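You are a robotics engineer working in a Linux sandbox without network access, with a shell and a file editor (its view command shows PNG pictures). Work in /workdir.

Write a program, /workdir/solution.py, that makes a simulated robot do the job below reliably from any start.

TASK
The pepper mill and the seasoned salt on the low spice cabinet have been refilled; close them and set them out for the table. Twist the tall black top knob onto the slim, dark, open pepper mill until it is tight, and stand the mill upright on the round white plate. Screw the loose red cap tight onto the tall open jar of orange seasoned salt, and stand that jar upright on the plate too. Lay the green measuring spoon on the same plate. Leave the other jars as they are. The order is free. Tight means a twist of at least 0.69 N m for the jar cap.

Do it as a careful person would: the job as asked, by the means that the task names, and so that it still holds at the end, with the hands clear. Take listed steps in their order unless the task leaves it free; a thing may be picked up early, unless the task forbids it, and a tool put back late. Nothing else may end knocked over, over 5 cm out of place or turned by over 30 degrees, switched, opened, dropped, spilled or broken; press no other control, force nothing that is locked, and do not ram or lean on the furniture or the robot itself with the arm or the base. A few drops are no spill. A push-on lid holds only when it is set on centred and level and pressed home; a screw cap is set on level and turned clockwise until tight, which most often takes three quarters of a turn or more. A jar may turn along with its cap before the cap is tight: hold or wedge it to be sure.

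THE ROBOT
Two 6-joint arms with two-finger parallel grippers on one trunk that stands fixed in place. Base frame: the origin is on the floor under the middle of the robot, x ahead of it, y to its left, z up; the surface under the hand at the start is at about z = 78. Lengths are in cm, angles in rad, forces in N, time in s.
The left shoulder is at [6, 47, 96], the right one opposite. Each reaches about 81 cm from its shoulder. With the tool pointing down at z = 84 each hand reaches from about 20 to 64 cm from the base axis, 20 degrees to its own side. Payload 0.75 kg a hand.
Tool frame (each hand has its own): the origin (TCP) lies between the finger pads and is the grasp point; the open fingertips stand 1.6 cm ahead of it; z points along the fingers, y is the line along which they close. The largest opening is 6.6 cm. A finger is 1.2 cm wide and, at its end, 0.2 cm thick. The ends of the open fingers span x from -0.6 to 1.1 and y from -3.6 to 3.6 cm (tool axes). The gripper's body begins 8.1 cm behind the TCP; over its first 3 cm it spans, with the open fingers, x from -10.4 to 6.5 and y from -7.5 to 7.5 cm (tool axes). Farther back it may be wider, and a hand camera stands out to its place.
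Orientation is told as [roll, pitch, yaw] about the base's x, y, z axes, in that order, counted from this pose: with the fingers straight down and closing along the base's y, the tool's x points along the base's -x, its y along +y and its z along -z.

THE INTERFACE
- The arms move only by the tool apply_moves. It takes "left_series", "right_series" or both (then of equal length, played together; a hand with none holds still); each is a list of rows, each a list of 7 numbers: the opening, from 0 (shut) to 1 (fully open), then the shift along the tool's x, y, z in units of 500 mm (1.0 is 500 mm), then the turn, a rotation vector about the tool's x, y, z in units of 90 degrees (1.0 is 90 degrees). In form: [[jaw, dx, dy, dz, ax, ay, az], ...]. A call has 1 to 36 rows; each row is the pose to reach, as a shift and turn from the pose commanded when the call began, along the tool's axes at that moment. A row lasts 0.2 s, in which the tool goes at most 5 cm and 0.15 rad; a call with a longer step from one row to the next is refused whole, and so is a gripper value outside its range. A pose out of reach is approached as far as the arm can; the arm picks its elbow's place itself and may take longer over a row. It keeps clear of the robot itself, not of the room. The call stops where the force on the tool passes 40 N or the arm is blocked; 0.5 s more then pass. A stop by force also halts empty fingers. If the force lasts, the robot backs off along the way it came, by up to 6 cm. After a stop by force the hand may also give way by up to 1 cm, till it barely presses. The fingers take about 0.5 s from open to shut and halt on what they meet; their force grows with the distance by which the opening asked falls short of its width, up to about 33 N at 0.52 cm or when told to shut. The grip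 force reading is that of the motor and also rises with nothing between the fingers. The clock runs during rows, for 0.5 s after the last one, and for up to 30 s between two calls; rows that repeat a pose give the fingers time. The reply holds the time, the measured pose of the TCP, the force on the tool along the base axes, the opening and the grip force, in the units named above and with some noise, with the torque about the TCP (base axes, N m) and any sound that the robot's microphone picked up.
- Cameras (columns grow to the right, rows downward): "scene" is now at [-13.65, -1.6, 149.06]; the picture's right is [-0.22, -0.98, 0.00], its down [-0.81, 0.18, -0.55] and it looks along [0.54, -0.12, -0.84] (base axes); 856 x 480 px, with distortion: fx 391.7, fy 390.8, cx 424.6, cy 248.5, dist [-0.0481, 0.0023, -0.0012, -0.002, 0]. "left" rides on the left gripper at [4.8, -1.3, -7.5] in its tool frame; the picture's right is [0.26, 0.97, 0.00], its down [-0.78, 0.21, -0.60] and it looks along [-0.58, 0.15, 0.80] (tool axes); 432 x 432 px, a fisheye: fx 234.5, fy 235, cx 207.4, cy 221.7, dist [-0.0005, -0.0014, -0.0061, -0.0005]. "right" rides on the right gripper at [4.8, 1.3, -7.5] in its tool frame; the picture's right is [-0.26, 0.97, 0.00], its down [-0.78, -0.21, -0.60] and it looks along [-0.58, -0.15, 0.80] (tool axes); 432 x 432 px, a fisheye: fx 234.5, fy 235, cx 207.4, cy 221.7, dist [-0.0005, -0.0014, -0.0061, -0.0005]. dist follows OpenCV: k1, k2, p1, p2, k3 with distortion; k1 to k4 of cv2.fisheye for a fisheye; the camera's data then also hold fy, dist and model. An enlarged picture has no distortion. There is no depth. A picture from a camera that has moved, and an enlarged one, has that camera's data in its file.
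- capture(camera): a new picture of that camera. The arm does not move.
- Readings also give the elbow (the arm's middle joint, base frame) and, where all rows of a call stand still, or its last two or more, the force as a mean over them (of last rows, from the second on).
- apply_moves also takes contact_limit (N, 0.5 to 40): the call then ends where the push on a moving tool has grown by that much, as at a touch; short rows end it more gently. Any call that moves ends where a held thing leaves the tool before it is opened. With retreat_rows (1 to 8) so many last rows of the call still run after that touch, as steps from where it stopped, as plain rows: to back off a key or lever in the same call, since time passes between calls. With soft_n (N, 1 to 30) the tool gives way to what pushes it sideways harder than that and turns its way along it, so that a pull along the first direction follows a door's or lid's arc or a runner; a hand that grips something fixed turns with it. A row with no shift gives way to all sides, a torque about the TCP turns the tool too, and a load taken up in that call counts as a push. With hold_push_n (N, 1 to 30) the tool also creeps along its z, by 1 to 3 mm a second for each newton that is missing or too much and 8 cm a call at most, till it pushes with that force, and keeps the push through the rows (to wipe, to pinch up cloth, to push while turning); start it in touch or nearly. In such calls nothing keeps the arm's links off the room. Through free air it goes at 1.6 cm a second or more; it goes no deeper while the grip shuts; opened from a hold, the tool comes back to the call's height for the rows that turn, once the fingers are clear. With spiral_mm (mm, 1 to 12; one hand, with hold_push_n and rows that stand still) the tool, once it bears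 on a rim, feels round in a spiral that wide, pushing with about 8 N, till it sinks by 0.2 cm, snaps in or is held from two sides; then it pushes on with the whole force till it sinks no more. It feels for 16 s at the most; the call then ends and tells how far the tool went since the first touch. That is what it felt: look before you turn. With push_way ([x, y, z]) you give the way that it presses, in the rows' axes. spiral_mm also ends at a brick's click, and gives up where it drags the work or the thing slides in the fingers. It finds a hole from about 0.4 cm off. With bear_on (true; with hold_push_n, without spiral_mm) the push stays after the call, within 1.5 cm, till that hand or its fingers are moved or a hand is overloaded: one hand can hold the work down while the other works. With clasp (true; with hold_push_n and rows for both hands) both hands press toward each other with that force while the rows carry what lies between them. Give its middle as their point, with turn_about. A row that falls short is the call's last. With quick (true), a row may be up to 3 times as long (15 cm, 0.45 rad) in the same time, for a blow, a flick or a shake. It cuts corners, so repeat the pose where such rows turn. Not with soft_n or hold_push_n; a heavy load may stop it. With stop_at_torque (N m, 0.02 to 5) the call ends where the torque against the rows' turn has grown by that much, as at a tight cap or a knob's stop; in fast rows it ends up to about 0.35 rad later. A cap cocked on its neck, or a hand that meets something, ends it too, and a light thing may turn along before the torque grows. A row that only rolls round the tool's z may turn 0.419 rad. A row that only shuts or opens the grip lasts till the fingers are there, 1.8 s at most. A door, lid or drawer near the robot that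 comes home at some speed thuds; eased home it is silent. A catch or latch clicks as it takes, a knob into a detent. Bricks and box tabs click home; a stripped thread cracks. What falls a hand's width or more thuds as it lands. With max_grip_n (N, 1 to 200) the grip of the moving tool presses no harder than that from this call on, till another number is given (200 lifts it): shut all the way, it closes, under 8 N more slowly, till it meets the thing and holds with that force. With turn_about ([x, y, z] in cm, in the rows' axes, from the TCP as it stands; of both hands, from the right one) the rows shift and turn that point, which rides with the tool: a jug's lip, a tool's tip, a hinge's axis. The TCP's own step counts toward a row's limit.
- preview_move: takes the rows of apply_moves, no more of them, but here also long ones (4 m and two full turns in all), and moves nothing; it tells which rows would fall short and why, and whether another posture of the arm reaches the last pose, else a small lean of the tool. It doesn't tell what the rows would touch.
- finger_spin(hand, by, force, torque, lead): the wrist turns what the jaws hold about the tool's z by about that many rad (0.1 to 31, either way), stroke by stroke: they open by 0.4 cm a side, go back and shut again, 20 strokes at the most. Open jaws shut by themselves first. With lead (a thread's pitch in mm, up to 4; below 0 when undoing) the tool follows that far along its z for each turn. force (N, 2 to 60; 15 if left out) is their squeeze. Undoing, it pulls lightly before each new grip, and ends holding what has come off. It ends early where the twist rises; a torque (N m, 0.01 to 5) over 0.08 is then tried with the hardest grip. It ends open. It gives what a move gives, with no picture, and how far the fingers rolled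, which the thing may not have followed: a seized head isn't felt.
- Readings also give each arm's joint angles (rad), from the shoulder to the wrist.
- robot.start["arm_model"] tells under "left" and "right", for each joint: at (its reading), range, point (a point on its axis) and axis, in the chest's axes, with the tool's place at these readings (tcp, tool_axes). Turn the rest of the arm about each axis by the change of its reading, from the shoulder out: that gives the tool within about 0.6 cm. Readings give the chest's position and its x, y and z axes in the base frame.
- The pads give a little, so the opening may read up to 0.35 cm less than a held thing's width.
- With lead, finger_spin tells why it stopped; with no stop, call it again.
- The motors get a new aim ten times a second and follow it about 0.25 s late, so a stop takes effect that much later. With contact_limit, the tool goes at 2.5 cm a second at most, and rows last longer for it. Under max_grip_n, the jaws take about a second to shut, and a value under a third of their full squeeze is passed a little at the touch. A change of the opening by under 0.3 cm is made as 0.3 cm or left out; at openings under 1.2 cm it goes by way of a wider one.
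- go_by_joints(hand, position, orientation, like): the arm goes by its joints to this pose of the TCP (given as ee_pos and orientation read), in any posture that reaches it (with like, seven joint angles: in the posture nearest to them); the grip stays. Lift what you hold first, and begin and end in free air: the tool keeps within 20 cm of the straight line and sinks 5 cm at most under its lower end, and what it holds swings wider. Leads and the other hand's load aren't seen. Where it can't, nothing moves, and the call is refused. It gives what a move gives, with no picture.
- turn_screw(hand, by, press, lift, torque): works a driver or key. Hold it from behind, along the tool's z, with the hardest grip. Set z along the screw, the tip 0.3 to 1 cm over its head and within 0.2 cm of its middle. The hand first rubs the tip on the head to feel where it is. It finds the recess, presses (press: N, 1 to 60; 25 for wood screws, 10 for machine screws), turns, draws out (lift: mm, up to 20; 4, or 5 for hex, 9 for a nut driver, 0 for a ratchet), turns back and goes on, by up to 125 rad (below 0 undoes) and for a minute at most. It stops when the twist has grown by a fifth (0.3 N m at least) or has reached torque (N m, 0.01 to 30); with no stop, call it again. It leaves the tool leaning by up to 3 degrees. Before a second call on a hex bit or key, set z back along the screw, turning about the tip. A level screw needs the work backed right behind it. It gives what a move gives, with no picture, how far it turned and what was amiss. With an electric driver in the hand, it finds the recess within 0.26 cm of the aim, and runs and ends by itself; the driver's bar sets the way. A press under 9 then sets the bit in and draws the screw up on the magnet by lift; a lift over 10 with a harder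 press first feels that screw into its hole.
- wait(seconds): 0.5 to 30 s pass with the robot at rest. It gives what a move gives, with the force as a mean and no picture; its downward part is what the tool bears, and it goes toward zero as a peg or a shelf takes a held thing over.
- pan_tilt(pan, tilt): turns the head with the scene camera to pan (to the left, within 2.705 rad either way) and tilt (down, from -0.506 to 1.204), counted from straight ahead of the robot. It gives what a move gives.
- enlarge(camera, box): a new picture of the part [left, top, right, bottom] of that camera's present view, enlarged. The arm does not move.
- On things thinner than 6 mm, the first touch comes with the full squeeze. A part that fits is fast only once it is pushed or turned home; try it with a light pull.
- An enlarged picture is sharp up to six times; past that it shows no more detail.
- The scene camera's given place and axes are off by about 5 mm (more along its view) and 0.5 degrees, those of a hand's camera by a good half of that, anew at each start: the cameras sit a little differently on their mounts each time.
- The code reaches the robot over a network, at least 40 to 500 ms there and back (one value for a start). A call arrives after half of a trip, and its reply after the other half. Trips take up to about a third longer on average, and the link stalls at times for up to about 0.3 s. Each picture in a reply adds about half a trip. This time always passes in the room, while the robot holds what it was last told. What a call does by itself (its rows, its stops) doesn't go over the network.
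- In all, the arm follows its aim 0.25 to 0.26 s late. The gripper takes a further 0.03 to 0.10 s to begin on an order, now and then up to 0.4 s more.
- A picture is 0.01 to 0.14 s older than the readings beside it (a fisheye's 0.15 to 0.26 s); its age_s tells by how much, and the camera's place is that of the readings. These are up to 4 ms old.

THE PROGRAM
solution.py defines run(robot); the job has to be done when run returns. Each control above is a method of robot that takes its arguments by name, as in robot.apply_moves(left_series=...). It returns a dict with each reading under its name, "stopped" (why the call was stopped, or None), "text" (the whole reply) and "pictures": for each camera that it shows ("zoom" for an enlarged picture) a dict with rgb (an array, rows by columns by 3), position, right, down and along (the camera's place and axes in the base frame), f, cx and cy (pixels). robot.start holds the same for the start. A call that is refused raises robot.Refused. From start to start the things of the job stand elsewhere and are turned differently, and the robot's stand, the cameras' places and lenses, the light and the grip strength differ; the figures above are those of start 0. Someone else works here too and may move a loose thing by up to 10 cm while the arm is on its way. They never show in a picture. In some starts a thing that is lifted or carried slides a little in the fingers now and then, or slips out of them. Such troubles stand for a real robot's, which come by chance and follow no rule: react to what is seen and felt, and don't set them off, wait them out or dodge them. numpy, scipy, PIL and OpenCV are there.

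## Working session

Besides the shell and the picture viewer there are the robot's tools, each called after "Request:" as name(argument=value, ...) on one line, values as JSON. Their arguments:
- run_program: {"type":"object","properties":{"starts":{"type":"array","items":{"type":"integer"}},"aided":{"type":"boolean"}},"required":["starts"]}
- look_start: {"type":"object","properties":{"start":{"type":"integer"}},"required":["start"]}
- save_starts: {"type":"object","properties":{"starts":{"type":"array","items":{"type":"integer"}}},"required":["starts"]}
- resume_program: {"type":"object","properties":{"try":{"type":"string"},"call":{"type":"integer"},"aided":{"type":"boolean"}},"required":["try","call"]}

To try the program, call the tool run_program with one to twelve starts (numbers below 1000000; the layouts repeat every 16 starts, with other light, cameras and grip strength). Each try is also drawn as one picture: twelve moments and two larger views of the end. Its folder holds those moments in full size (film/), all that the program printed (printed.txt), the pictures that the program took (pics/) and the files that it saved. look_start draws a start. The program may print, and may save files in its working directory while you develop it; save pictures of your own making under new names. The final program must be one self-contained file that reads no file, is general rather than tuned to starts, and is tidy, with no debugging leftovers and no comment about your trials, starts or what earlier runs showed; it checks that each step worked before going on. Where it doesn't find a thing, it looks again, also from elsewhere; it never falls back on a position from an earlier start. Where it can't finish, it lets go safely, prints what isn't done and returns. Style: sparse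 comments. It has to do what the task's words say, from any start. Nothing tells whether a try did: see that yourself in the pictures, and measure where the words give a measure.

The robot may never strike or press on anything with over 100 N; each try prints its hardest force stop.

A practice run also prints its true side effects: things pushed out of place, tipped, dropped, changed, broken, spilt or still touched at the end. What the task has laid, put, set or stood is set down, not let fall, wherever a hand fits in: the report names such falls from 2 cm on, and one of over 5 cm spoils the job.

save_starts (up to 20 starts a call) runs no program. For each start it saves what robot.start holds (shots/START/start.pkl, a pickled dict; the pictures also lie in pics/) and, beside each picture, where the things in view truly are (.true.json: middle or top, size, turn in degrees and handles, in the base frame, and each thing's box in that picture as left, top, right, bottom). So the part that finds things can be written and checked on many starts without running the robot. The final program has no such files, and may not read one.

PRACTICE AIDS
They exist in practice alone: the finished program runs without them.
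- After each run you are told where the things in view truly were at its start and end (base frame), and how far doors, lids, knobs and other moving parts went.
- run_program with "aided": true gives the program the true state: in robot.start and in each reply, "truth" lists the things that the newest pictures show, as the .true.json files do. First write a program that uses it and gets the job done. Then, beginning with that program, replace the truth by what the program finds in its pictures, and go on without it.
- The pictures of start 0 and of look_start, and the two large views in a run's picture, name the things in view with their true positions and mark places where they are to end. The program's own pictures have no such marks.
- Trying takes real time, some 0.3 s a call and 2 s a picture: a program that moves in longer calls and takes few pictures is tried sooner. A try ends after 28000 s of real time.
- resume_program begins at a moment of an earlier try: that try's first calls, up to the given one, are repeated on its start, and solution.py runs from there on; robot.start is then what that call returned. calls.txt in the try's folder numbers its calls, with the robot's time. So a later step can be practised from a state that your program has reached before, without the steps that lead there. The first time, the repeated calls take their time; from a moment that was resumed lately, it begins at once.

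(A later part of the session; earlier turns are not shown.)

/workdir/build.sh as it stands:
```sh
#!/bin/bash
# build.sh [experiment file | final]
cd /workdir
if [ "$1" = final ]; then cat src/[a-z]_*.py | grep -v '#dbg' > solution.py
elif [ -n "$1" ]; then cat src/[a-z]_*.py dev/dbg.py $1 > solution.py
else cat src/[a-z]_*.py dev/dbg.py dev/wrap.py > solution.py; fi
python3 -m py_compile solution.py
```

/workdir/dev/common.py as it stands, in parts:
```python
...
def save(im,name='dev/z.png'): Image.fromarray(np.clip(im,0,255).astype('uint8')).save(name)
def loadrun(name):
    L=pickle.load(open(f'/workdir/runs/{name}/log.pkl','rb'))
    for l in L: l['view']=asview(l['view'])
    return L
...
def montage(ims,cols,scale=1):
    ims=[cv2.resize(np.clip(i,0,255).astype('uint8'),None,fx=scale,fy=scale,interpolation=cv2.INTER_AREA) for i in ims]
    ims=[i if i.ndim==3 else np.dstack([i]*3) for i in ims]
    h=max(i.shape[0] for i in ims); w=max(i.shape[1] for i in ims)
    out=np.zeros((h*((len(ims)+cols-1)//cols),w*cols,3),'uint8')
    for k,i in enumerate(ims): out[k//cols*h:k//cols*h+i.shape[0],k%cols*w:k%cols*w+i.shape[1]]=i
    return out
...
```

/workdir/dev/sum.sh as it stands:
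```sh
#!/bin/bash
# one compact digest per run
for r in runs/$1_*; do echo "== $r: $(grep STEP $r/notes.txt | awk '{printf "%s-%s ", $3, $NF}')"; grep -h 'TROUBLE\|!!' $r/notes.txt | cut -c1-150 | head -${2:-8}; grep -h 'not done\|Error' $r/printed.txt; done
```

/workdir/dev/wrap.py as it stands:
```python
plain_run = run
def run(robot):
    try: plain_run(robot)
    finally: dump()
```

View /workdir/dev/z.png

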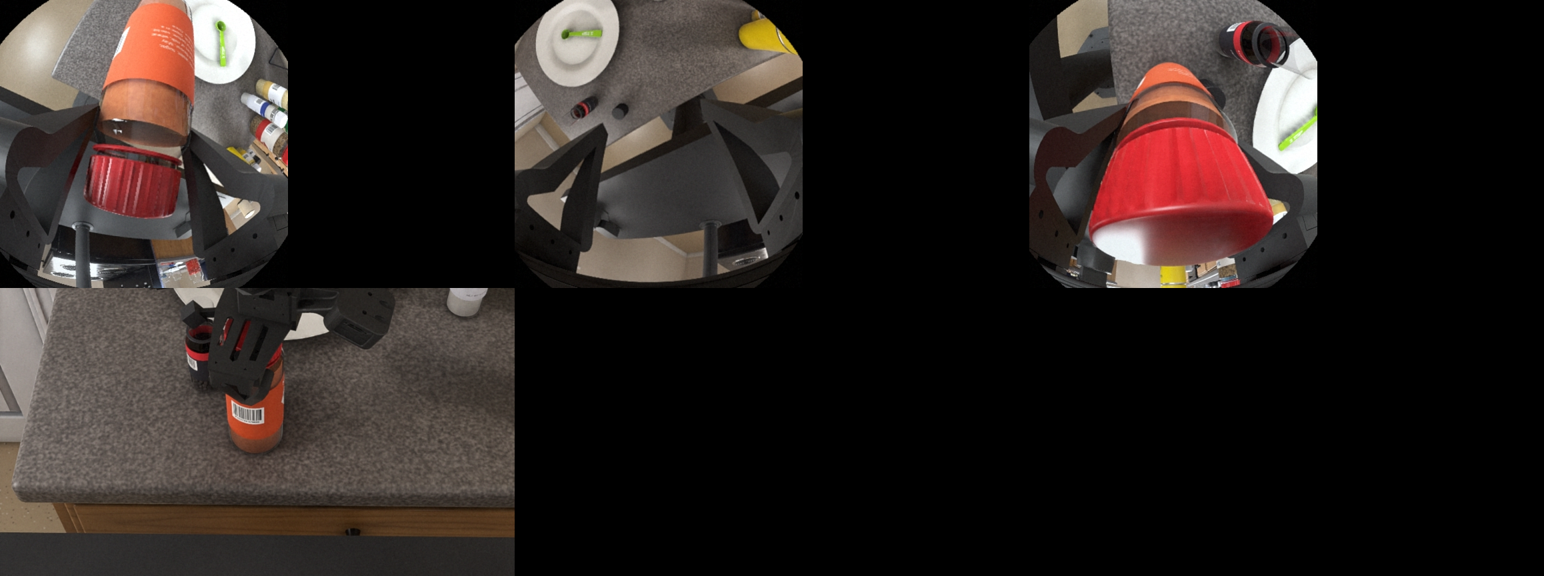

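```bash
cd /workdir; ./build.sh
```

```text
(no output)
```

Request:
run_program(starts=[500015,500031,500006,500009,500001,500000,500002,500005,500007,500011,500013,500003])

```text
start 500015: the program ran to its end; ended at 643 s after 392 calls; force stops 0; side effects: none; picture: runs/023_start500015/film.png
truly, at the start (base frame, cm): peppercorns jar middle [38.6, 7.6, 84.2], turned -20.0 degrees; dinner plate middle [56.0, 0.0, 79.2], turned -90.0 degrees; seasoned salt jar middle [31.8, 8.2, 86.4], turned 98.0 degrees; teaspoon measure middle [31.7, -20.8, 78.4], turned -99.0 degrees; jar cap middle [33.0, 17.0, 79.1], turned -90.0 degrees; jar cap middle [32.0, 2.0, 79.8], turned -90.0 degrees; spray cap middle [32.0, -34.0, 97.0], turned -75.0 degrees; jar cap middle [50.0, -22.0, 93.5], turned -72.0 degrees; cooking spray can middle [32.0, -34.0, 88.0], turned -75.0 degrees; meat tenderizer jar middle [50.0, -22.0, 86.1], turned -72.0 degrees; jar cap middle [35.0, -38.9, 89.5], turned -72.0 degrees; celery salt jar middle [68.7, 5.0, 106.0], turned -45.0 degrees; jar cap middle [48.0, -36.8, 97.0], turned -72.0 degrees; jar cap middle [68.7, 5.0, 111.1], turned -45.0 degrees; jar cap middle [58.0, -25.4, 94.5], turned -72.0 degrees; onion salt jar middle [68.7, 10.1, 120.5], turned -52.0 degrees
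truly, at the end (base frame, cm): peppercorns jar middle [59.5, -3.8, 84.8], turned -19.0 degrees; dinner plate middle [56.0, 0.0, 79.2], turned -90.0 degrees; seasoned salt jar middle [53.1, 2.9, 87.0], turned 84.0 degrees; teaspoon measure middle [53.9, -2.7, 79.5], turned 43.0 degrees; spray cap middle [32.0, -34.0, 97.0], turned -75.0 degrees; jar cap middle [35.0, -38.9, 89.5], turned -72.0 degrees; cooking spray can middle [32.0, -34.0, 88.0], turned -75.0 degrees; jar cap middle [48.0, -36.8, 97.0], turned -72.0 degrees; popcorn salt jar middle [35.0, -38.9, 84.1], turned -72.0 degrees; jar cap middle [38.0, -43.0, 85.7], turned -72.0 degrees; white pepper jar middle [38.0, -43.0, 82.1], turned -72.0 degrees; jar cap middle [50.0, -22.0, 93.5], turned -72.0 degrees; steak seasoning jar middle [48.0, -36.8, 87.9], turned -72.0 degrees; jar cap middle [58.0, -40.9, 96.5], turned -72.0 degrees; meat tenderizer jar middle [50.0, -22.0, 86.1], turned -72.0 degrees; jar cap middle [58.0, -25.4, 94.5], turned -72.0 degrees
truly, parts that move: wide spice cabinet drawer slides from 0 (shut) to 300 (open) mm: 0 at the start, 0 to 0 on the way, 0 at the end

start 500031: the program ran to its end; ended at 715 s after 424 calls; force stops 0; side effects: none; picture: runs/023_start500031/film.png
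truly, at the start (base frame, cm): peppercorns jar middle [38.6, 7.6, 84.2], turned -20.0 degrees; dinner plate middle [56.0, 0.0, 79.2], turned -90.0 degrees; seasoned salt jar middle [31.8, 8.2, 86.4], turned 98.0 degrees; teaspoon measure middle [31.7, -20.8, 78.4], turned -99.0 degrees; spray cap middle [32.0, -34.0, 97.0], turned -75.0 degrees; jar cap middle [33.0, 17.0, 79.1], turned -90.0 degrees; jar cap middle [50.0, -22.0, 93.5], turned -72.0 degrees; jar cap middle [32.0, 2.0, 79.8], turned -90.0 degrees; cooking spray can middle [32.0, -34.0, 88.0], turned -75.0 degrees; meat tenderizer jar middle [50.0, -22.0, 86.1], turned -72.0 degrees; jar cap middle [35.0, -38.9, 89.5], turned -72.0 degrees; jar cap middle [48.0, -36.8, 97.0], turned -72.0 degrees; onion salt jar middle [68.7, 10.1, 120.5], turned -52.0 degrees; jar cap middle [58.0, -25.4, 94.5], turned -72.0 degrees; celery salt jar middle [68.7, 5.0, 106.0], turned -45.0 degrees; jar cap middle [68.7, 5.0, 111.1], turned -45.0 degrees
truly, at the end (base frame, cm): peppercorns jar middle [59.4, -3.8, 84.8], turned -19.0 degrees; dinner plate middle [56.0, 0.0, 79.2], turned -90.0 degrees; seasoned salt jar middle [53.4, 3.1, 87.0], turned 83.0 degrees; teaspoon measure middle [54.4, -2.4, 79.3], turned 43.0 degrees; spray cap middle [32.0, -34.0, 97.0], turned -75.0 degrees; jar cap middle [35.0, -38.9, 89.5], turned -72.0 degrees; cooking spray can middle [32.0, -34.0, 88.0], turned -75.0 degrees; jar cap middle [48.0, -36.8, 97.0], turned -72.0 degrees; popcorn salt jar middle [35.0, -38.9, 84.1], turned -72.0 degrees; jar cap middle [38.0, -43.0, 85.7], turned -72.0 degrees; white pepper jar middle [38.0, -43.0, 82.1], turned -72.0 degrees; jar cap middle [50.0, -22.0, 93.5], turned -72.0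 degrees; steak seasoning jar middle [48.0, -36.8, 87.9], turned -72.0 degrees; jar cap middle [58.0, -40.9, 96.5], turned -72.0 degrees; meat tenderizer jar middle [50.0, -22.0, 86.1], turned -72.0 degrees; jar cap middle [58.0, -25.4, 94.5], turned -72.0 degrees
truly, parts that move: wide spice cabinet drawer slides from 0 (shut) to 300 (open) mm: 0 at the start, 0 to 0 on the way, 0 at the end

start 500006: the program ran to its end; ended at 631 s after 387 calls; force stops 0; side effects: none; picture: runs/023_start500006/film.png
truly, at the start (base frame, cm): peppercorns jar middle [28.8, -7.5, 84.2], turned 154.0 degrees; dinner plate middle [50.9, 11.8, 79.2], turned 5.0 degrees; seasoned salt jar middle [28.3, 8.9, 86.4], turned 127.0 degrees; teaspoon measure middle [38.1, -19.4, 78.4], turned -99.0 degrees; jar cap middle [45.0, -22.0, 93.5], turned -72.0 degrees; spray cap middle [27.0, -34.0, 97.0], turned -75.0 degrees; meat tenderizer jar middle [45.0, -22.0, 86.1], turned -72.0 degrees; jar cap middle [53.0, -25.4, 94.5], turned -72.0 degrees; jar cap middle [43.0, -36.8, 97.0], turned -72.0 degrees; jar cap middle [28.0, 17.0, 79.1], turned -90.0 degrees; cooking spray can middle [27.0, -34.0, 88.0], turned -75.0 degrees; ranch mix box middle [62.1, -18.3, 103.3], turned -90.0 degrees; jar cap middle [27.0, 2.0, 79.8], turned -90.0 degrees; jar cap middle [30.0, -38.9, 89.5], turned -72.0 degrees; minced onion jar middle [53.0, -25.4, 86.6], turned -72.0 degrees; garlic powder jar middle [63.7, -13.7, 105.6], turned -57.0 degrees
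truly, at the end (base frame, cm): peppercorns jar middle [55.0, 8.5, 84.8], turned -144.0 degrees; dinner plate middle [50.9, 11.8, 79.2], turned 5.0 degrees; seasoned salt jar middle [47.7, 14.2, 87.0], turned 159.0 degrees; teaspoon measure middle [38.1, -19.4, 78.4], turned -99.0 degrees; spray cap middle [27.0, -34.0, 97.0], turned -75.0 degrees; jar cap middle [30.0, -38.9, 89.5], turned -72.0 degrees; cooking spray can middle [27.0, -34.0, 88.0], turned -75.0 degrees; jar cap middle [43.0, -36.8, 97.0], turned -72.0 degrees; jar cap middle [33.0, -43.0, 85.7], turned -72.0 degrees; popcorn salt jar middle [30.0, -38.9, 84.1], turned -72.0 degrees; jar cap middle [45.0, -22.0, 93.5], turned -72.0 degrees; steak seasoning jar middle [43.0, -36.8, 87.9], turned -72.0 degrees; white pepper jar middle [33.0, -43.0, 82.1], turned -72.0 degrees; jar cap middle [53.0, -40.9, 96.5], turned -72.0 degrees; jar cap middle [47.7, 14.2, 94.6], turned 85.0 degrees; jar cap middle [53.0, -25.4, 94.5], turned -72.0 degrees
truly, parts that move: wide spice cabinet drawer slides from 0 (shut) to 300 (open) mm: 0 at the start, 0 to 0 on the way, 0 at the end
no way to go on
no way to go on
no way to go on
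no way to go on
not done: lay the spoon on the plate

start 500009: the program ran to its end; ended at 707 s after 428 calls; force stops 0; side effects: none; picture: runs/023_start500009/film.png
truly, at the start (base frame, cm): peppercorns jar middle [33.6, -12.0, 84.2], turned 63.0 degrees; dinner plate middle [51.0, -5.0, 79.2], turned -90.0 degrees; seasoned salt jar middle [29.2, 4.3, 86.4], turned -29.0 degrees; teaspoon measure middle [25.8, -12.7, 78.4], turned -70.0 degrees; jar cap middle [45.0, -27.0, 93.5], turned -72.0 degrees; spray cap middle [27.0, -39.0, 97.0], turned -75.0 degrees; jar cap middle [28.0, 12.0, 79.1], turned -90.0 degrees; jar cap middle [43.0, -41.8, 97.0], turned -72.0 degrees; jar cap middle [53.0, -30.4, 94.5], turned -72.0 degrees; meat tenderizer jar middle [45.0, -27.0, 86.1], turned -72.0 degrees; jar cap middle [27.0, -3.0, 79.8], turned -90.0 degrees; cooking spray can middle [27.0, -39.0, 88.0], turned -75.0 degrees; ranch mix box middle [62.1, -23.3, 103.3], turned -90.0 degrees; jar cap middle [30.0, -43.9, 89.5], turned -72.0 degrees; jar cap middle [63.7, -18.7, 110.3], turned -57.0 degrees; celery salt jar middle [63.7, 0.0, 106.0], turned -45.0 degrees
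truly, at the end (base frame, cm): peppercorns jar middle [52.5, -10.1, 84.8], turned 33.0 degrees; dinner plate middle [51.2, -5.2, 79.2], turned -90.0 degrees; seasoned salt jar middle [48.6, -2.3, 87.0], turned -46.0 degrees; teaspoon measure middle [51.1, -6.3, 79.0], turned 43.0 degrees; spray cap middle [27.0, -39.0, 97.0], turned -75.0 degrees; jar cap middle [30.0, -43.9, 89.5], turned -72.0 degrees; cooking spray can middle [27.0, -39.0, 88.0], turned -75.0 degrees; jar cap middle [43.0, -41.8, 97.0], turned -72.0 degrees; jar cap middle [45.0, -27.0, 93.5], turned -72.0 degrees; popcorn salt jar middle [30.0, -43.9, 84.1], turned -72.0 degrees; jar cap middle [33.0, -48.0, 85.7], turned -72.0 degrees; steak seasoning jar middle [43.0, -41.8, 87.9], turned -72.0 degrees; white pepper jar middle [33.0, -48.0, 82.1], turned -72.0 degrees; jar cap middle [53.0, -30.4, 94.5], turned -72.0 degrees; meat tenderizer jar middle [45.0, -27.0, 86.1], turned -72.0 degrees; jar cap middle [53.0, -45.9, 96.5], turned -72.0 degrees
truly, parts that move: wide spice cabinet drawer slides from 0 (shut) to 300 (open) mm: 0 at the start, 0 to 0 on the way, 0 at the end

start 500001: the program ran to its end; ended at 931 s after 464 calls; force stops 0; side effects: none; picture: runs/023_start500001/film.png
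truly, at the start (base frame, cm): peppercorns jar middle [32.7, -7.7, 84.2], turned -25.0 degrees; dinner plate middle [51.0, -5.0, 79.2], turned -90.0 degrees; seasoned salt jar middle [29.0, 4.6, 86.4], turned -95.0 degrees; teaspoon measure middle [26.0, -23.1, 78.4], turned -66.0 degrees; jar cap middle [28.0, 12.0, 79.1], turned -90.0 degrees; jar cap middle [27.0, -3.0, 79.8], turned -90.0 degrees; jar cap middle [45.0, -27.0, 93.5], turned -72.0 degrees; spray cap middle [27.0, -39.0, 97.0], turned -75.0 degrees; meat tenderizer jar middle [45.0, -27.0, 86.1], turned -72.0 degrees; jar cap middle [53.0, -30.4, 94.5], turned -72.0 degrees; cooking spray can middle [27.0, -39.0, 88.0], turned -75.0 degrees; celery salt jar middle [63.7, 0.0, 106.0], turned -45.0 degrees; jar cap middle [43.0, -41.8, 97.0], turned -72.0 degrees; jar cap middle [63.7, 0.0, 111.1], turned -45.0 degrees; jar cap middle [30.0, -43.9, 89.5], turned -72.0 degrees; jar cap middle [63.7, -5.6, 111.0], turned -48.0 degrees
truly, at the end (base frame, cm): peppercorns jar middle [32.7, -2.4, 84.2], turned -24.0 degrees; dinner plate middle [51.0, -5.0, 79.2], turned -90.0 degrees; seasoned salt jar middle [48.4, -1.9, 87.0], turned -82.0 degrees; teaspoon measure middle [49.7, -7.5, 79.0], turned -138.0 degrees; spray cap middle [27.0, -39.0, 97.0], turned -75.0 degrees; jar cap middle [30.0, -43.9, 89.5], turned -72.0 degrees; cooking spray can middle [27.0, -39.0, 88.0], turned -75.0 degrees; jar cap middle [43.0, -41.8, 97.0], turned -72.0 degrees; jar cap middle [45.0, -27.0, 93.5], turned -72.0 degrees; popcorn salt jar middle [30.0, -43.9, 84.1], turned -72.0 degrees; jar cap middle [33.0, -48.0, 85.7], turned -72.0 degrees; steak seasoning jar middle [43.0, -41.8, 87.9], turned -72.0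 degrees; white pepper jar middle [33.0, -48.0, 82.1], turned -72.0 degrees; jar cap middle [53.0, -30.4, 94.5], turned -72.0 degrees; meat tenderizer jar middle [45.0, -27.0, 86.1], turned -72.0 degrees; jar cap middle [53.0, -45.9, 96.5], turned -72.0 degrees
truly, parts that move: wide spice cabinet drawer slides from 0 (shut) to 300 (open) mm: 0 at the start, 0 to 0 on the way, 0 at the end
the knob has moved
no way to go on
no way to go on
no way to go on
not done: put the top on the pepper mill
not done: tighten the top of the pepper mill
not done: stand the pepper mill on the plate

start 500000: the program ran to its end; ended at 869 s after 503 calls; force stops 0; side effects: none; picture: runs/023_start500000/film.png
truly, at the start (base frame, cm): peppercorns jar middle [32.3, 0.2, 84.2], turned -82.0 degrees; dinner plate middle [51.0, 0.0, 79.2], turned -90.0 degrees; seasoned salt jar middle [31.8, 8.7, 86.4], turned 114.0 degrees; teaspoon measure middle [26.4, -23.1, 78.4], turned -17.0 degrees; jar cap middle [28.0, 17.0, 79.1], turned -90.0 degrees; jar cap middle [45.0, -22.0, 93.5], turned -72.0 degrees; spray cap middle [27.0, -34.0, 97.0], turned -75.0 degrees; jar cap middle [27.0, 2.0, 79.8], turned -90.0 degrees; meat tenderizer jar middle [45.0, -22.0, 86.1], turned -72.0 degrees; celery salt jar middle [63.7, 5.0, 106.0], turned -45.0 degrees; jar cap middle [53.0, -25.4, 94.5], turned -72.0 degrees; jar cap middle [43.0, -36.8, 97.0], turned -72.0 degrees; cooking spray can middle [27.0, -34.0, 88.0], turned -75.0 degrees; jar cap middle [63.7, 5.0, 111.1], turned -45.0 degrees; onion salt jar middle [63.7, 10.1, 120.5], turned -52.0 degrees; bay leaves jar middle [63.7, -0.6, 106.0], turned -48.0 degrees
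truly, at the end (base frame, cm): peppercorns jar middle [46.5, -1.8, 84.8], turned -96.0 degrees; dinner plate middle [51.0, 0.0, 79.2], turned -90.0 degrees; seasoned salt jar middle [55.2, 1.9, 87.0], turned 123.0 degrees; teaspoon measure middle [49.5, 2.2, 79.0], turned 111.0 degrees; spray cap middle [27.0, -34.0, 97.0], turned -75.0 degrees; jar cap middle [30.0, -38.9, 89.5], turned -72.0 degrees; cooking spray can middle [27.0, -34.0, 88.0], turned -75.0 degrees; jar cap middle [43.0, -36.8, 97.0], turned -72.0 degrees; jar cap middle [33.0, -43.0, 85.7], turned -72.0 degrees; popcorn salt jar middle [30.0, -38.9, 84.1], turned -72.0 degrees; jar cap middle [45.0, -22.0, 93.5], turned -72.0 degrees; steak seasoning jar middle [43.0, -36.8, 87.9], turned -72.0 degrees; white pepper jar middle [33.0, -43.0, 82.1], turned -72.0 degrees; jar cap middle [53.0, -40.9, 96.5], turned -72.0 degrees; jar cap middle [53.0, -25.4, 94.5], turned -72.0 degrees; meat tenderizer jar middle [45.0, -22.0, 86.1], turned -72.0 degrees

start 500002: the program ran to its end; ended at 859 s after 484 calls; force stops 0; side effects: none; picture: runs/023_start500002/film.png
truly, at the start (base frame, cm): peppercorns jar middle [28.2, 1.2, 84.2], turned 153.0 degrees; dinner plate middle [51.0, 5.0, 79.2], turned -90.0 degrees; seasoned salt jar middle [29.4, 14.3, 86.4], turned 171.0 degrees; teaspoon measure middle [34.5, -17.1, 78.4], turned 166.0 degrees; jar cap middle [45.0, -17.0, 93.5], turned -72.0 degrees; spray cap middle [27.0, -29.0, 97.0], turned -75.0 degrees; jar cap middle [28.0, 22.0, 79.1], turned -90.0 degrees; jar cap middle [27.0, 7.0, 79.8], turned -90.0 degrees; meat tenderizer jar middle [45.0, -17.0, 86.1], turned -72.0 degrees; cooking spray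 can middle [27.0, -29.0, 88.0], turned -75.0 degrees; jar cap middle [43.0, -31.8, 97.0], turned -72.0 degrees; jar cap middle [53.0, -20.4, 94.5], turned -72.0 degrees; celery salt jar middle [63.7, 10.0, 106.0], turned -45.0 degrees; jar cap middle [30.0, -33.9, 89.5], turned -72.0 degrees; jar cap middle [63.7, 10.0, 111.1], turned -45.0 degrees; onion salt jar middle [63.7, 15.1, 120.5], turned -52.0 degrees
truly, at the end (base frame, cm): peppercorns jar middle [55.0, 1.5, 84.8], turned 137.0 degrees; dinner plate middle [51.0, 5.0, 79.2], turned -90.0 degrees; seasoned salt jar middle [47.9, 7.7, 87.0], turned -177.0 degrees; teaspoon measure middle [34.5, -19.7, 78.4], turned -179.0 degrees; spray cap middle [27.0, -29.0, 97.0], turned -75.0 degrees; jar cap middle [30.0, -33.9, 89.5], turned -72.0 degrees; cooking spray can middle [27.0, -29.0, 88.0], turned -75.0 degrees; jar cap middle [43.0, -31.8, 97.0], turned -72.0 degrees; jar cap middle [33.0, -38.0, 85.7], turned -72.0 degrees; popcorn salt jar middle [30.0, -33.9, 84.1], turned -72.0 degrees; white pepper jar middle [33.0, -38.0, 82.1], turned -72.0 degrees; steak seasoning jar middle [43.0, -31.8, 87.9], turned -72.0 degrees; jar cap middle [45.0, -17.0, 93.5], turned -72.0 degrees; jar cap middle [53.0, -35.9, 96.5], turned -72.0 degrees; jar cap middle [53.0, -20.4, 94.5], turned -72.0 degrees; meat tenderizer jar middle [45.0, -17.0, 86.1], turned -72.0 degrees
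truly, parts that move: wide spice cabinet drawer slides from 0 (shut) to 300 (open) mm: 0 at the start, 0 to 0 on the way, 0 at the end
the spoon slipped out of the right hand
the spoon slipped out of the right hand
no way to go on
no way to go on
no way to go on
not done: lay the spoon on the plate

start 500005: the program ran to its end; ended at 752 s after 438 calls; force stops 0; side effects: none; picture: runs/023_start500005/film.png
truly, at the start (base frame, cm): peppercorns jar middle [33.5, -7.6, 84.2], turned 78.0 degrees; dinner plate middle [56.0, 0.0, 79.2], turned -90.0 degrees; seasoned salt jar middle [43.9, 20.8, 86.4], turned 95.0 degrees; teaspoon measure middle [40.0, -21.8, 78.4], turned -71.0 degrees; spray cap middle [32.0, -34.0, 97.0], turned -75.0 degrees; jar cap middle [33.0, 17.0, 79.1], turned -90.0 degrees; jar cap middle [50.0, -22.0, 93.5], turned -72.0 degrees; jar cap middle [32.0, 2.0, 79.8], turned -90.0 degrees; cooking spray can middle [32.0, -34.0, 88.0], turned -75.0 degrees; jar cap middle [35.0, -38.9, 89.5], turned -72.0 degrees; jar cap middle [48.0, -36.8, 97.0], turned -72.0 degrees; meat tenderizer jar middle [50.0, -22.0, 86.1], turned -72.0 degrees; jar cap middle [58.0, -25.4, 94.5], turned -72.0 degrees; popcorn salt jar middle [35.0, -38.9, 84.1], turned -72.0 degrees; steak seasoning jar middle [48.0, -36.8, 87.9], turned -72.0 degrees; celery salt jar middle [68.7, 5.0, 106.0], turned -45.0 degrees
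truly, at the end (base frame, cm): peppercorns jar middle [59.6, -3.8, 84.8], turned 75.0 degrees; dinner plate middle [56.0, 0.0, 79.2], turned -90.0 degrees; seasoned salt jar middle [53.3, 3.0, 87.0], turned 113.0 degrees; teaspoon measure middle [54.7, -2.5, 79.0], turned -137.0 degrees; spray cap middle [32.0, -34.0, 97.0], turned -75.0 degrees; jar cap middle [35.0, -38.9, 89.5], turned -72.0 degrees; cooking spray can middle [32.0, -34.0, 88.0], turned -75.0 degrees; jar cap middle [48.0, -36.8, 97.0], turned -72.0 degrees; popcorn salt jar middle [35.0, -38.9, 84.1], turned -72.0 degrees; jar cap middle [38.0, -43.0, 85.7], turned -72.0 degrees; white pepper jar middle [38.0, -43.0, 82.1], turned -72.0 degrees; jar cap middle [50.0, -22.0, 93.5], turned -72.0 degrees; steak seasoning jar middle [48.0, -36.8, 87.9], turned -72.0 degrees; jar cap middle [58.0, -40.9, 96.5], turned -72.0 degrees; meat tenderizer jar middle [50.0, -22.0, 86.1], turned -72.0 degrees; jar cap middle [58.0, -25.4, 94.5], turned -72.0 degrees
truly, parts that move: wide spice cabinet drawer slides from 0 (shut) to 300 (open) mm: 0 at the start, 0 to 0 on the way, 0 at the end

start 500007: the program ran to its end; ended at 757 s after 460 calls; force stops 0; side effects: none; picture: runs/023_start500007/film.png
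truly, at the start (base frame, cm): peppercorns jar middle [32.8, -12.0, 84.2], turned 169.0 degrees; dinner plate middle [52.7, 2.6, 79.2], turned 87.0 degrees; seasoned salt jar middle [32.2, 3.6, 86.4], turned 72.0 degrees; teaspoon measure middle [28.5, -28.2, 78.4], turned -151.0 degrees; jar cap middle [45.0, -27.0, 93.5], turned -72.0 degrees; spray cap middle [27.0, -39.0, 97.0], turned -75.0 degrees; jar cap middle [28.0, 12.0, 79.1], turned -90.0 degrees; meat tenderizer jar middle [45.0, -27.0, 86.1], turned -72.0 degrees; jar cap middle [27.0, -3.0, 79.8], turned -90.0 degrees; jar cap middle [53.0, -30.4, 94.5], turned -72.0 degrees; jar cap middle [43.0, -41.8, 97.0], turned -72.0 degrees; cooking spray can middle [27.0, -39.0, 88.0], turned -75.0 degrees; ranch mix box middle [62.1, -23.3, 103.3], turned -90.0 degrees; jar cap middle [30.0, -43.9, 89.5], turned -72.0 degrees; garlic powder jar middle [63.7, -18.7, 105.6], turned -57.0 degrees; minced onion jar middle [53.0, -30.4, 86.6], turned -72.0 degrees
truly, at the end (base frame, cm): peppercorns jar middle [54.3, -2.3, 84.8], turned -153.0 degrees; dinner plate middle [52.7, 2.6, 79.2], turned 87.0 degrees; seasoned salt jar middle [49.9, 5.3, 87.0], turned 86.0 degrees; teaspoon measure middle [52.8, 1.5, 79.0], turned 46.0 degrees; spray cap middle [27.0, -39.0, 97.0], turned -75.0 degrees; jar cap middle [30.0, -43.9, 89.5], turned -72.0 degrees; cooking spray can middle [27.0, -39.0, 88.0], turned -75.0 degrees; jar cap middle [43.0, -41.8, 97.0], turned -72.0 degrees; jar cap middle [45.0, -27.0, 93.5], turned -72.0 degrees; popcorn salt jar middle [30.0, -43.9, 84.1], turned -72.0 degrees; jar cap middle [33.0, -48.0, 85.7], turned -72.0 degrees; steak seasoning jar middle [43.0, -41.8, 87.9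], turned -72.0 degrees; white pepper jar middle [33.0, -48.0, 82.1], turned -72.0 degrees; jar cap middle [53.0, -30.4, 94.5], turned -72.0 degrees; meat tenderizer jar middle [45.0, -27.0, 86.1], turned -72.0 degrees; jar cap middle [53.0, -45.9, 96.5], turned -72.0 degrees

start 500011: the program ran to its end; ended at 815 s after 436 calls; force stops 0; side effects: none; picture: runs/023_start500011/film.png
truly, at the start (base frame, cm): peppercorns jar middle [23.5, -3.7, 84.2], turned 98.0 degrees; dinner plate middle [51.0, 0.0, 79.2], turned -90.0 degrees; seasoned salt jar middle [34.0, 10.0, 86.4], turned -90.0 degrees; teaspoon measure middle [24.9, -15.0, 78.3], turned -10.0 degrees; jar cap middle [45.0, -22.0, 93.5], turned -72.0 degrees; spray cap middle [27.0, -34.0, 97.0], turned -75.0 degrees; jar cap middle [27.0, 2.0, 79.8], turned -90.0 degrees; jar cap middle [28.0, 17.0, 79.1], turned -90.0 degrees; meat tenderizer jar middle [45.0, -22.0, 86.1], turned -72.0 degrees; cooking spray can middle [27.0, -34.0, 88.0], turned -75.0 degrees; jar cap middle [53.0, -25.4, 94.5], turned -72.0 degrees; jar cap middle [43.0, -36.8, 97.0], turned -72.0 degrees; jar cap middle [30.0, -38.9, 89.5], turned -72.0 degrees; ranch mix box middle [62.1, -18.4, 103.3], turned -90.0 degrees; minced onion jar middle [53.0, -25.4, 86.6], turned -72.0 degrees; garlic powder jar middle [63.7, -13.8, 105.6], turned -57.0 degrees
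truly, at the end (base frame, cm): peppercorns jar middle [52.7, -4.8, 84.8], turned 115.0 degrees; dinner plate middle [51.0, 0.0, 79.2], turned -90.0 degrees; seasoned salt jar middle [47.7, 3.1, 87.0], turned -98.0 degrees; teaspoon measure middle [50.9, -1.1, 79.0], turned -134.0 degrees; spray cap middle [27.0, -34.0, 97.0], turned -75.0 degrees; jar cap middle [30.0, -38.9, 89.5], turned -72.0 degrees; cooking spray can middle [27.0, -34.0, 88.0], turned -75.0 degrees; jar cap middle [43.0, -36.8, 97.0], turned -72.0 degrees; jar cap middle [33.0, -43.0, 85.7], turned -72.0 degrees; popcorn salt jar middle [30.0, -38.9, 84.1], turned -72.0 degrees; jar cap middle [45.0, -22.0, 93.5], turned -72.0 degrees; steak seasoning jar middle [43.0, -36.8, 87.9], turned -72.0 degrees; white pepper jar middle [33.0, -43.0, 82.1], turned -72.0 degrees; jar cap middle [53.0, -40.9, 96.5], turned -72.0 degrees; jar cap middle [53.0, -25.4, 94.5], turned -72.0 degrees; meat tenderizer jar middle [45.0, -22.0, 86.1], turned -72.0 degrees
truly, parts that move: wide spice cabinet drawer slides from 0 (shut) to 300 (open) mm: 0 at the start, 0 to 0 on the way, 0 at the end

start 500013: the program ran to its end; ended at 660 s after 397 calls; force stops 0; side effects: none; picture: runs/023_start500013/film.png
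truly, at the start (base frame, cm): peppercorns jar middle [34.1, -1.2, 84.2], turned 102.0 degrees; dinner plate middle [51.0, 0.0, 79.2], turned -90.0 degrees; seasoned salt jar middle [37.9, 20.1, 86.4], turned 167.0 degrees; teaspoon measure middle [34.6, -21.9, 78.4], turned 17.0 degrees; jar cap middle [45.0, -22.0, 93.5], turned -72.0 degrees; spray cap middle [27.0, -34.0, 97.0], turned -75.0 degrees; meat tenderizer jar middle [45.0, -22.0, 86.1], turned -72.0 degrees; jar cap middle [53.0, -25.4, 94.5], turned -72.0 degrees; jar cap middle [28.0, 17.0, 79.1], turned -90.0 degrees; jar cap middle [43.0, -36.8, 97.0], turned -72.0 degrees; jar cap middle [27.0, 2.0, 79.8], turned -90.0 degrees; cooking spray can middle [27.0, -34.0, 88.0], turned -75.0 degrees; ranch mix box middle [62.1, -18.4, 103.3], turned -90.0 degrees; garlic powder jar middle [63.7, -13.8, 105.6], turned -57.0 degrees; minced onion jar middle [53.0, -25.4, 86.6], turned -72.0 degrees; jar cap middle [30.0, -38.9, 89.5], turned -72.0 degrees
truly, at the end (base frame, cm): peppercorns jar middle [54.7, -3.4, 84.8], turned 103.0 degrees; dinner plate middle [51.0, 0.0, 79.2], turned -90.0 degrees; seasoned salt jar middle [47.9, 2.9, 87.0], turned 153.0 degrees; teaspoon measure middle [51.1, -1.1, 79.0], turned 46.0 degrees; spray cap middle [27.0, -34.0, 97.0], turned -75.0 degrees; jar cap middle [30.0, -38.9, 89.5], turned -72.0 degrees; cooking spray can middle [27.0, -34.0, 88.0], turned -75.0 degrees; jar cap middle [43.0, -36.8, 97.0], turned -72.0 degrees; jar cap middle [33.0, -43.0, 85.7], turned -72.0 degrees; popcorn salt jar middle [30.0, -38.9, 84.1], turned -72.0 degrees; jar cap middle [45.0, -22.0, 93.5], turned -72.0 degrees; steak seasoning jar middle [43.0, -36.8,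 87.9], turned -72.0 degrees; white pepper jar middle [33.0, -43.0, 82.1], turned -72.0 degrees; jar cap middle [53.0, -40.9, 96.5], turned -72.0 degrees; jar cap middle [53.0, -25.4, 94.5], turned -72.0 degrees; meat tenderizer jar middle [45.0, -22.0, 86.1], turned -72.0 degrees

start 500003: the program ran to its end; ended at 675 s after 434 calls; force stops 0; side effects: none; picture: runs/023_start500003/film.png
truly, at the start (base frame, cm): peppercorns jar middle [30.9, -11.2, 84.2], turned 136.0 degrees; dinner plate middle [51.0, -5.0, 79.2], turned -90.0 degrees; seasoned salt jar middle [39.5, 16.6, 86.4], turned 4.0 degrees; teaspoon measure middle [30.2, -29.3, 78.4], turned 177.0 degrees; jar cap middle [45.0, -27.0, 93.5], turned -72.0 degrees; spray cap middle [27.0, -39.0, 97.0], turned -75.0 degrees; meat tenderizer jar middle [45.0, -27.0, 86.1], turned -72.0 degrees; jar cap middle [28.0, 12.0, 79.1], turned -90.0 degrees; jar cap middle [53.0, -30.4, 94.5], turned -72.0 degrees; jar cap middle [27.0, -3.0, 79.8], turned -90.0 degrees; jar cap middle [43.0, -41.8, 97.0], turned -72.0 degrees; cooking spray can middle [27.0, -39.0, 88.0], turned -75.0 degrees; ranch mix box middle [62.1, -23.3, 103.3], turned -90.0 degrees; garlic powder jar middle [63.7, -18.7, 105.6], turned -57.0 degrees; jar cap middle [63.7, -18.7, 110.3], turned -57.0 degrees; minced onion jar middle [53.0, -30.4, 86.6], turned -72.0 degrees
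truly, at the end (base frame, cm): peppercorns jar middle [54.3, -8.7, 84.8], turned 54.0 degrees; dinner plate middle [51.0, -5.0, 79.2], turned -90.0 degrees; seasoned salt jar middle [48.2, -1.9, 87.0], turned -12.0 degrees; teaspoon measure middle [51.1, -6.2, 79.0], turned 43.0 degrees; spray cap middle [27.0, -39.0, 97.0], turned -75.0 degrees; jar cap middle [30.0, -43.9, 89.5], turned -72.0 degrees; cooking spray can middle [27.0, -39.0, 88.0], turned -75.0 degrees; jar cap middle [43.0, -41.8, 97.0], turned -72.0 degrees; jar cap middle [45.0, -27.0, 93.5], turned -72.0 degrees; popcorn salt jar middle [30.0, -43.9, 84.1], turned -72.0 degrees; jar cap middle [33.0, -48.0, 85.7], turned -72.0 degrees; steak seasoning jar middle [43.0, -41.8, 87.9], turned -72.0 degrees; jar cap middle [53.0, -30.4, 94.5], turned -72.0 degrees; meat tenderizer jar middle [45.0, -27.0, 86.1], turned -72.0 degrees; jar cap middle [53.0, -45.9, 96.5], turned -72.0 degrees; minced onion jar middle [53.0, -30.4, 86.6], turned -72.0 degrees
```

```bash
cd /workdir; dev/sum.sh 023 4; grep -h SLID runs/023_*/notes.txt; echo; grep -v "^    \|^stroke" runs/023_start500001/notes.txt | cut -c1-170 | tail -62
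```

```text
== runs/023_start500000: close-jar move-mill close-mill tighten-mill tighten-jar move-spoon move-spoon lay-spoon stand-mill stand-jar 
== runs/023_start500001: lay-spoon move-jar close-jar tighten-jar stand-jar move-mill move-mill move-mill move-mill move-mill 
TROUBLE 558.7 the knob has moved
TROUBLE 928.9 no way to go on
TROUBLE 928.9 no way to go on
TROUBLE 928.9 no way to go on
not done: put the top on the pepper mill
not done: tighten the top of the pepper mill
not done: stand the pepper mill on the plate
== runs/023_start500002: lay-spoon lay-spoon move-jar close-jar close-mill tighten-mill move-jar tighten-jar stand-mill stand-jar 
  !! 145.1 apply_moves stopped in row 8 (right hand): the held thing left the tool; the commanded pose is now the measured one
TROUBLE 146.4 the spoon slipped out of the right hand
  !! 177.6 apply_moves stopped in row 7 (right hand): the held thing left the tool; the commanded pose is now the measured one
TROUBLE 178.9 the spoon slipped out of the right hand
not done: lay the spoon on the plate
== runs/023_start500003: close-jar close-mill tighten-mill tighten-jar move-spoon lay-spoon stand-mill stand-jar 
== runs/023_start500005: close-jar close-mill tighten-mill move-jar tighten-jar move-spoon lay-spoon stand-mill stand-jar 
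== runs/023_start500006: move-jar close-jar close-mill tighten-mill tighten-jar stand-mill stand-jar 
TROUBLE 629.9 no way to go on
TROUBLE 629.9 no way to go on
TROUBLE 629.9 no way to go on
TROUBLE 629.9 no way to go on
not done: lay the spoon on the plate
== runs/023_start500007: close-jar close-mill tighten-jar move-spoon lay-spoon stand-jar tighten-mill stand-mill 
== runs/023_start500009: lay-spoon close-mill move-jar close-jar tighten-jar stand-jar tighten-mill stand-mill 
== runs/023_start500011: lay-spoon close-jar close-mill tighten-jar stand-jar move-mill tighten-mill stand-mill 
== runs/023_start500013: close-jar close-mill tighten-mill tighten-jar move-spoon lay-spoon stand-mill stand-jar 
== runs/023_start500015: lay-spoon close-jar tighten-jar stand-jar close-mill tighten-mill stand-mill 
== runs/023_start500031: lay-spoon close-jar tighten-jar stand-jar close-mill tighten-mill stand-mill 
  SLID salt jar 4.0 
  SLID salt jar 0.8 
  SLID salt jar 0.8 

put pepper mill [ 32. -11.  78.] miss [ 0.09  0.22 -0.27] 
  -> 
  refit pepper mill [ 32.22 -10.67  78.  ] moved [0.22 0.33 0.  ] 0.61 36
  refit knob [ 62.79 -28.57  78.  ] moved [ 0.   -0.01  0.  ] 0.44 36
make way ('pepper mill', 'right', array([ 32., -11.,  78.])) 42.3 from 42.0
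STEP 672.6 move pepper mill
  refit pepper mill [ 32.27 -10.42  78.  ] moved [0.05 0.26 0.  ] 0.56 34
grasp pepper mill right pitch 15 miss [0.01 0.04 0.07] width 3.49 
  grip pepper mill [6.88 0.04 2.29] change [ 0.28  0.05 -0.07] turn [-0. -0.  0.] 0.47 81
  grip pepper mill [6.84 0.   2.28] change [ 0.23  0.02 -0.09] turn [-0. -0.  0.] 0.47 81
  refit spoon [49.97 -7.03 78.04] moved [ 0.18  0.03 -0.22] 0.57 84
put pepper mill [ 32. -11.  78.] miss [ 0.04  0.23 -0.22] 
  -> 
  refit pepper mill [ 32.12 -10.74  78.  ] moved [0.12 0.26 0.  ] 0.68 36
  refit knob [ 62.27 -28.36  78.  ] moved [-0.52  0.2   0.  ] 0.41 36
make way ('pepper mill', 'left', array([32.,  1., 78.])) 42.2 from 42.0
STEP 732.1 move pepper mill
  refit pepper mill [ 32.49 -11.06  78.  ] moved [ 0.37 -0.32  0.  ] 0.62 34
grasp pepper mill left pitch 15 miss [-0.04  0.02  0.26] width 3.54 
  grip pepper mill [6.87 0.   2.45] change [ 0.1   0.02 -0.07] turn [-0. -0.  0.] 0.74 79
  grip pepper mill [6.82 0.02 2.44] change [ 0.05  0.04 -0.08] turn [-0.  0.  0.] 0.59 81
  grip pepper mill [ 6.82 -0.    2.4 ] change [ 0.05  0.01 -0.12] turn [-0.  0.  0.] 0.59 81
  grip pepper mill [6.89 0.   2.45] change [ 0.13  0.02 -0.07] turn [-0.  0.  0.] 0.59 81
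  refit spoon [49.4  -6.93 78.75] moved [-0.65  0.1   0.7 ] 0.75 51
put pepper mill [32.  1. 78.] miss [-0.09 -0.16 -0.13] 
  -> 
  refit pepper mill [31.77  0.87 78.  ] moved [-0.23 -0.13  0.  ] 0.61 36
  refit knob [ 62.76 -28.54  78.  ] moved [ 0.49 -0.17  0.  ] 0.39 36
make way ('pepper mill', 'right', array([32., -2., 78.])) 42.2 from 42.0
STEP 806.3 move pepper mill
grasp pepper mill right pitch 15 miss [ 0.03  0.02 -0.  ] width 3.49 
  grip pepper mill [6.75 0.06 2.34] change [ 0.22  0.05 -0.04] turn [-0. -0.  0.] 0.49 83
  grip pepper mill [6.8  0.08 2.37] change [ 0.27  0.07 -0.01] turn [-0. -0.  0.] 0.50 81
  refit salt jar [47.69 -1.37 78.54] moved [-0.36  0.01  0.  ] 0.93 64
  refit spoon [49.86 -6.74 78.47] moved [ 0.43  0.2  -0.28] 0.56 34
put pepper mill [32. -2. 78.] miss [ 0.11  0.2  -0.32] 
  -> 
  refit salt jar [48.11 -1.39 78.57] moved [ 0.42 -0.02  0.02] 0.91 50
  refit pepper mill [32.26 -1.77 78.  ] moved [0.26 0.23 0.  ] 0.76 36
  refit knob [ 62.77 -28.53  78.  ] moved [0.01 0.   0.  ] 0.49 36
  refit spoon [49.64 -7.01 78.45] moved [-0.22 -0.27 -0.01] 0.68 36
make way ('pepper mill', 'right', array([32., -2., 78.])) 42.1 from 42.0
STEP 869.2 move pepper mill
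grasp pepper mill right pitch 15 miss [-0.05  0.08 -0.15] width 3.5 
  grip pepper mill [6.7  0.09 2.37] change [0.31 0.08 0.03] turn [ 0.  0. -0.] 0.45 78
  grip pepper mill [6.57 0.04 2.34] change [ 0.18  0.03 -0.  ] turn [-0. -0.  0.] 0.49 86
  refit salt jar [47.77 -1.38 78.57] moved [-0.33  0.01 -0.  ] 0.93 63
  refit spoon [49.96 -6.74 78.38] moved [ 0.32  0.27 -0.08] 0.58 31
put pepper mill [32. -2. 78.] miss [ 0.09 -0.02 -0.14] 
  -> 
  refit salt jar [48.14 -1.38 78.58] moved [ 0.37 -0.01  0.02] 0.91 50
  refit pepper mill [32.27 -1.93 78.  ] moved [0.27 0.07 0.  ] 0.73 36
  refit knob [ 62.8  -28.55  78.  ] moved [ 0.02 -0.02  0.  ] 0.41 36
  refit spoon [49.68 -7.06 78.36] moved [-0.28 -0.32 -0.02] 0.66 36
make way None inf from 42.0
TROUBLE 928.9 no way to go on
  refit knob [ 62.8  -28.56  78.  ] moved [ 0.01 -0.01  0.  ] 0.44 36
make way None inf from 42.0
TROUBLE 928.9 no way to go on
  refit knob [ 62.79 -28.55  78.  ] moved [-0.02  0.02  0.  ] 0.46 36
make way None inf from 42.0
TROUBLE 928.9 no way to go on
```

```bash
cd /workdir; grep -n "knob\|STEP" runs/023_start500001/notes.txt | cut -c1-150 | head -24; cat > dev/t65.py <<'E'
exec(open('dev/t10.py').read())
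L=loadrun(sys.argv[1]); name=sys.argv[2]; ims=[]
for t in map(float,sys.argv[3:]):
    l=min((l for l in L if l['tag']=='scene'),key=lambda l:abs(l['t']-t)); print(l['t'],l['poses'][name])
    ims.append(l['view'].rgb)
save(montage(ims,2,0.8))
E
python3 dev/t65.py 023_start500001 knob 125 480 530 558 | cut -c1-80 | grep array
```

```text
6:  search knob [26.52 -2.62 78.  ] [-0.  0.  1.] 0.66 0.80 36 True
8:STEP 139.6 lay spoon
15:STEP 195.2 move salt jar
22:STEP 271.4 close salt jar
34:STEP 356.5 tighten salt jar
44:STEP 524.0 stand salt jar
50:  refit knob [26.52 -2.62 78.  ] moved [0. 0. 0.] 0.00 0
51:  search knob [ 62.56 -28.5   78.  ] [0. 0. 1.] 0.38 0.49 36 True
52:TROUBLE 558.7 the knob has moved
54:  refit knob [ 62.79 -28.55  78.  ] moved [ 0.22 -0.05  0.  ] 0.41 36
63:  refit knob [ 62.79 -28.55  78.  ] moved [ 0.   -0.01  0.  ] 0.41 36
65:STEP 608.2 move pepper mill
74:  refit knob [ 62.79 -28.57  78.  ] moved [ 0.   -0.01  0.  ] 0.44 36
76:STEP 672.6 move pepper mill
85:  refit knob [ 62.27 -28.36  78.  ] moved [-0.52  0.2   0.  ] 0.41 36
87:STEP 732.1 move pepper mill
98:  refit knob [ 62.76 -28.54  78.  ] moved [ 0.49 -0.17  0.  ] 0.39 36
100:STEP 806.3 move pepper mill
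110:  refit knob [ 62.77 -28.53  78.  ] moved [0.01 0.   0.  ] 0.49 36
113:STEP 869.2 move pepper mill
123:  refit knob [ 62.8  -28.55  78.  ] moved [ 0.02 -0.02  0.  ] 0.41 36
127:  refit knob [ 62.8  -28.56  78.  ] moved [ 0.01 -0.01  0.  ] 0.44 36
130:  refit knob [ 62.79 -28.55  78.  ] moved [-0.02  0.02  0.  ] 0.46 36
524.0 (array([26.52, -2.63, 78.  ]), array([[ 1., -0., -0.],
524.0 (array([26.52, -2.63, 78.  ]), array([[ 1., -0., -0.],
558.7 (array([26.52, -2.62, 78.  ]), array([[ 1.,  0., -0.],
```

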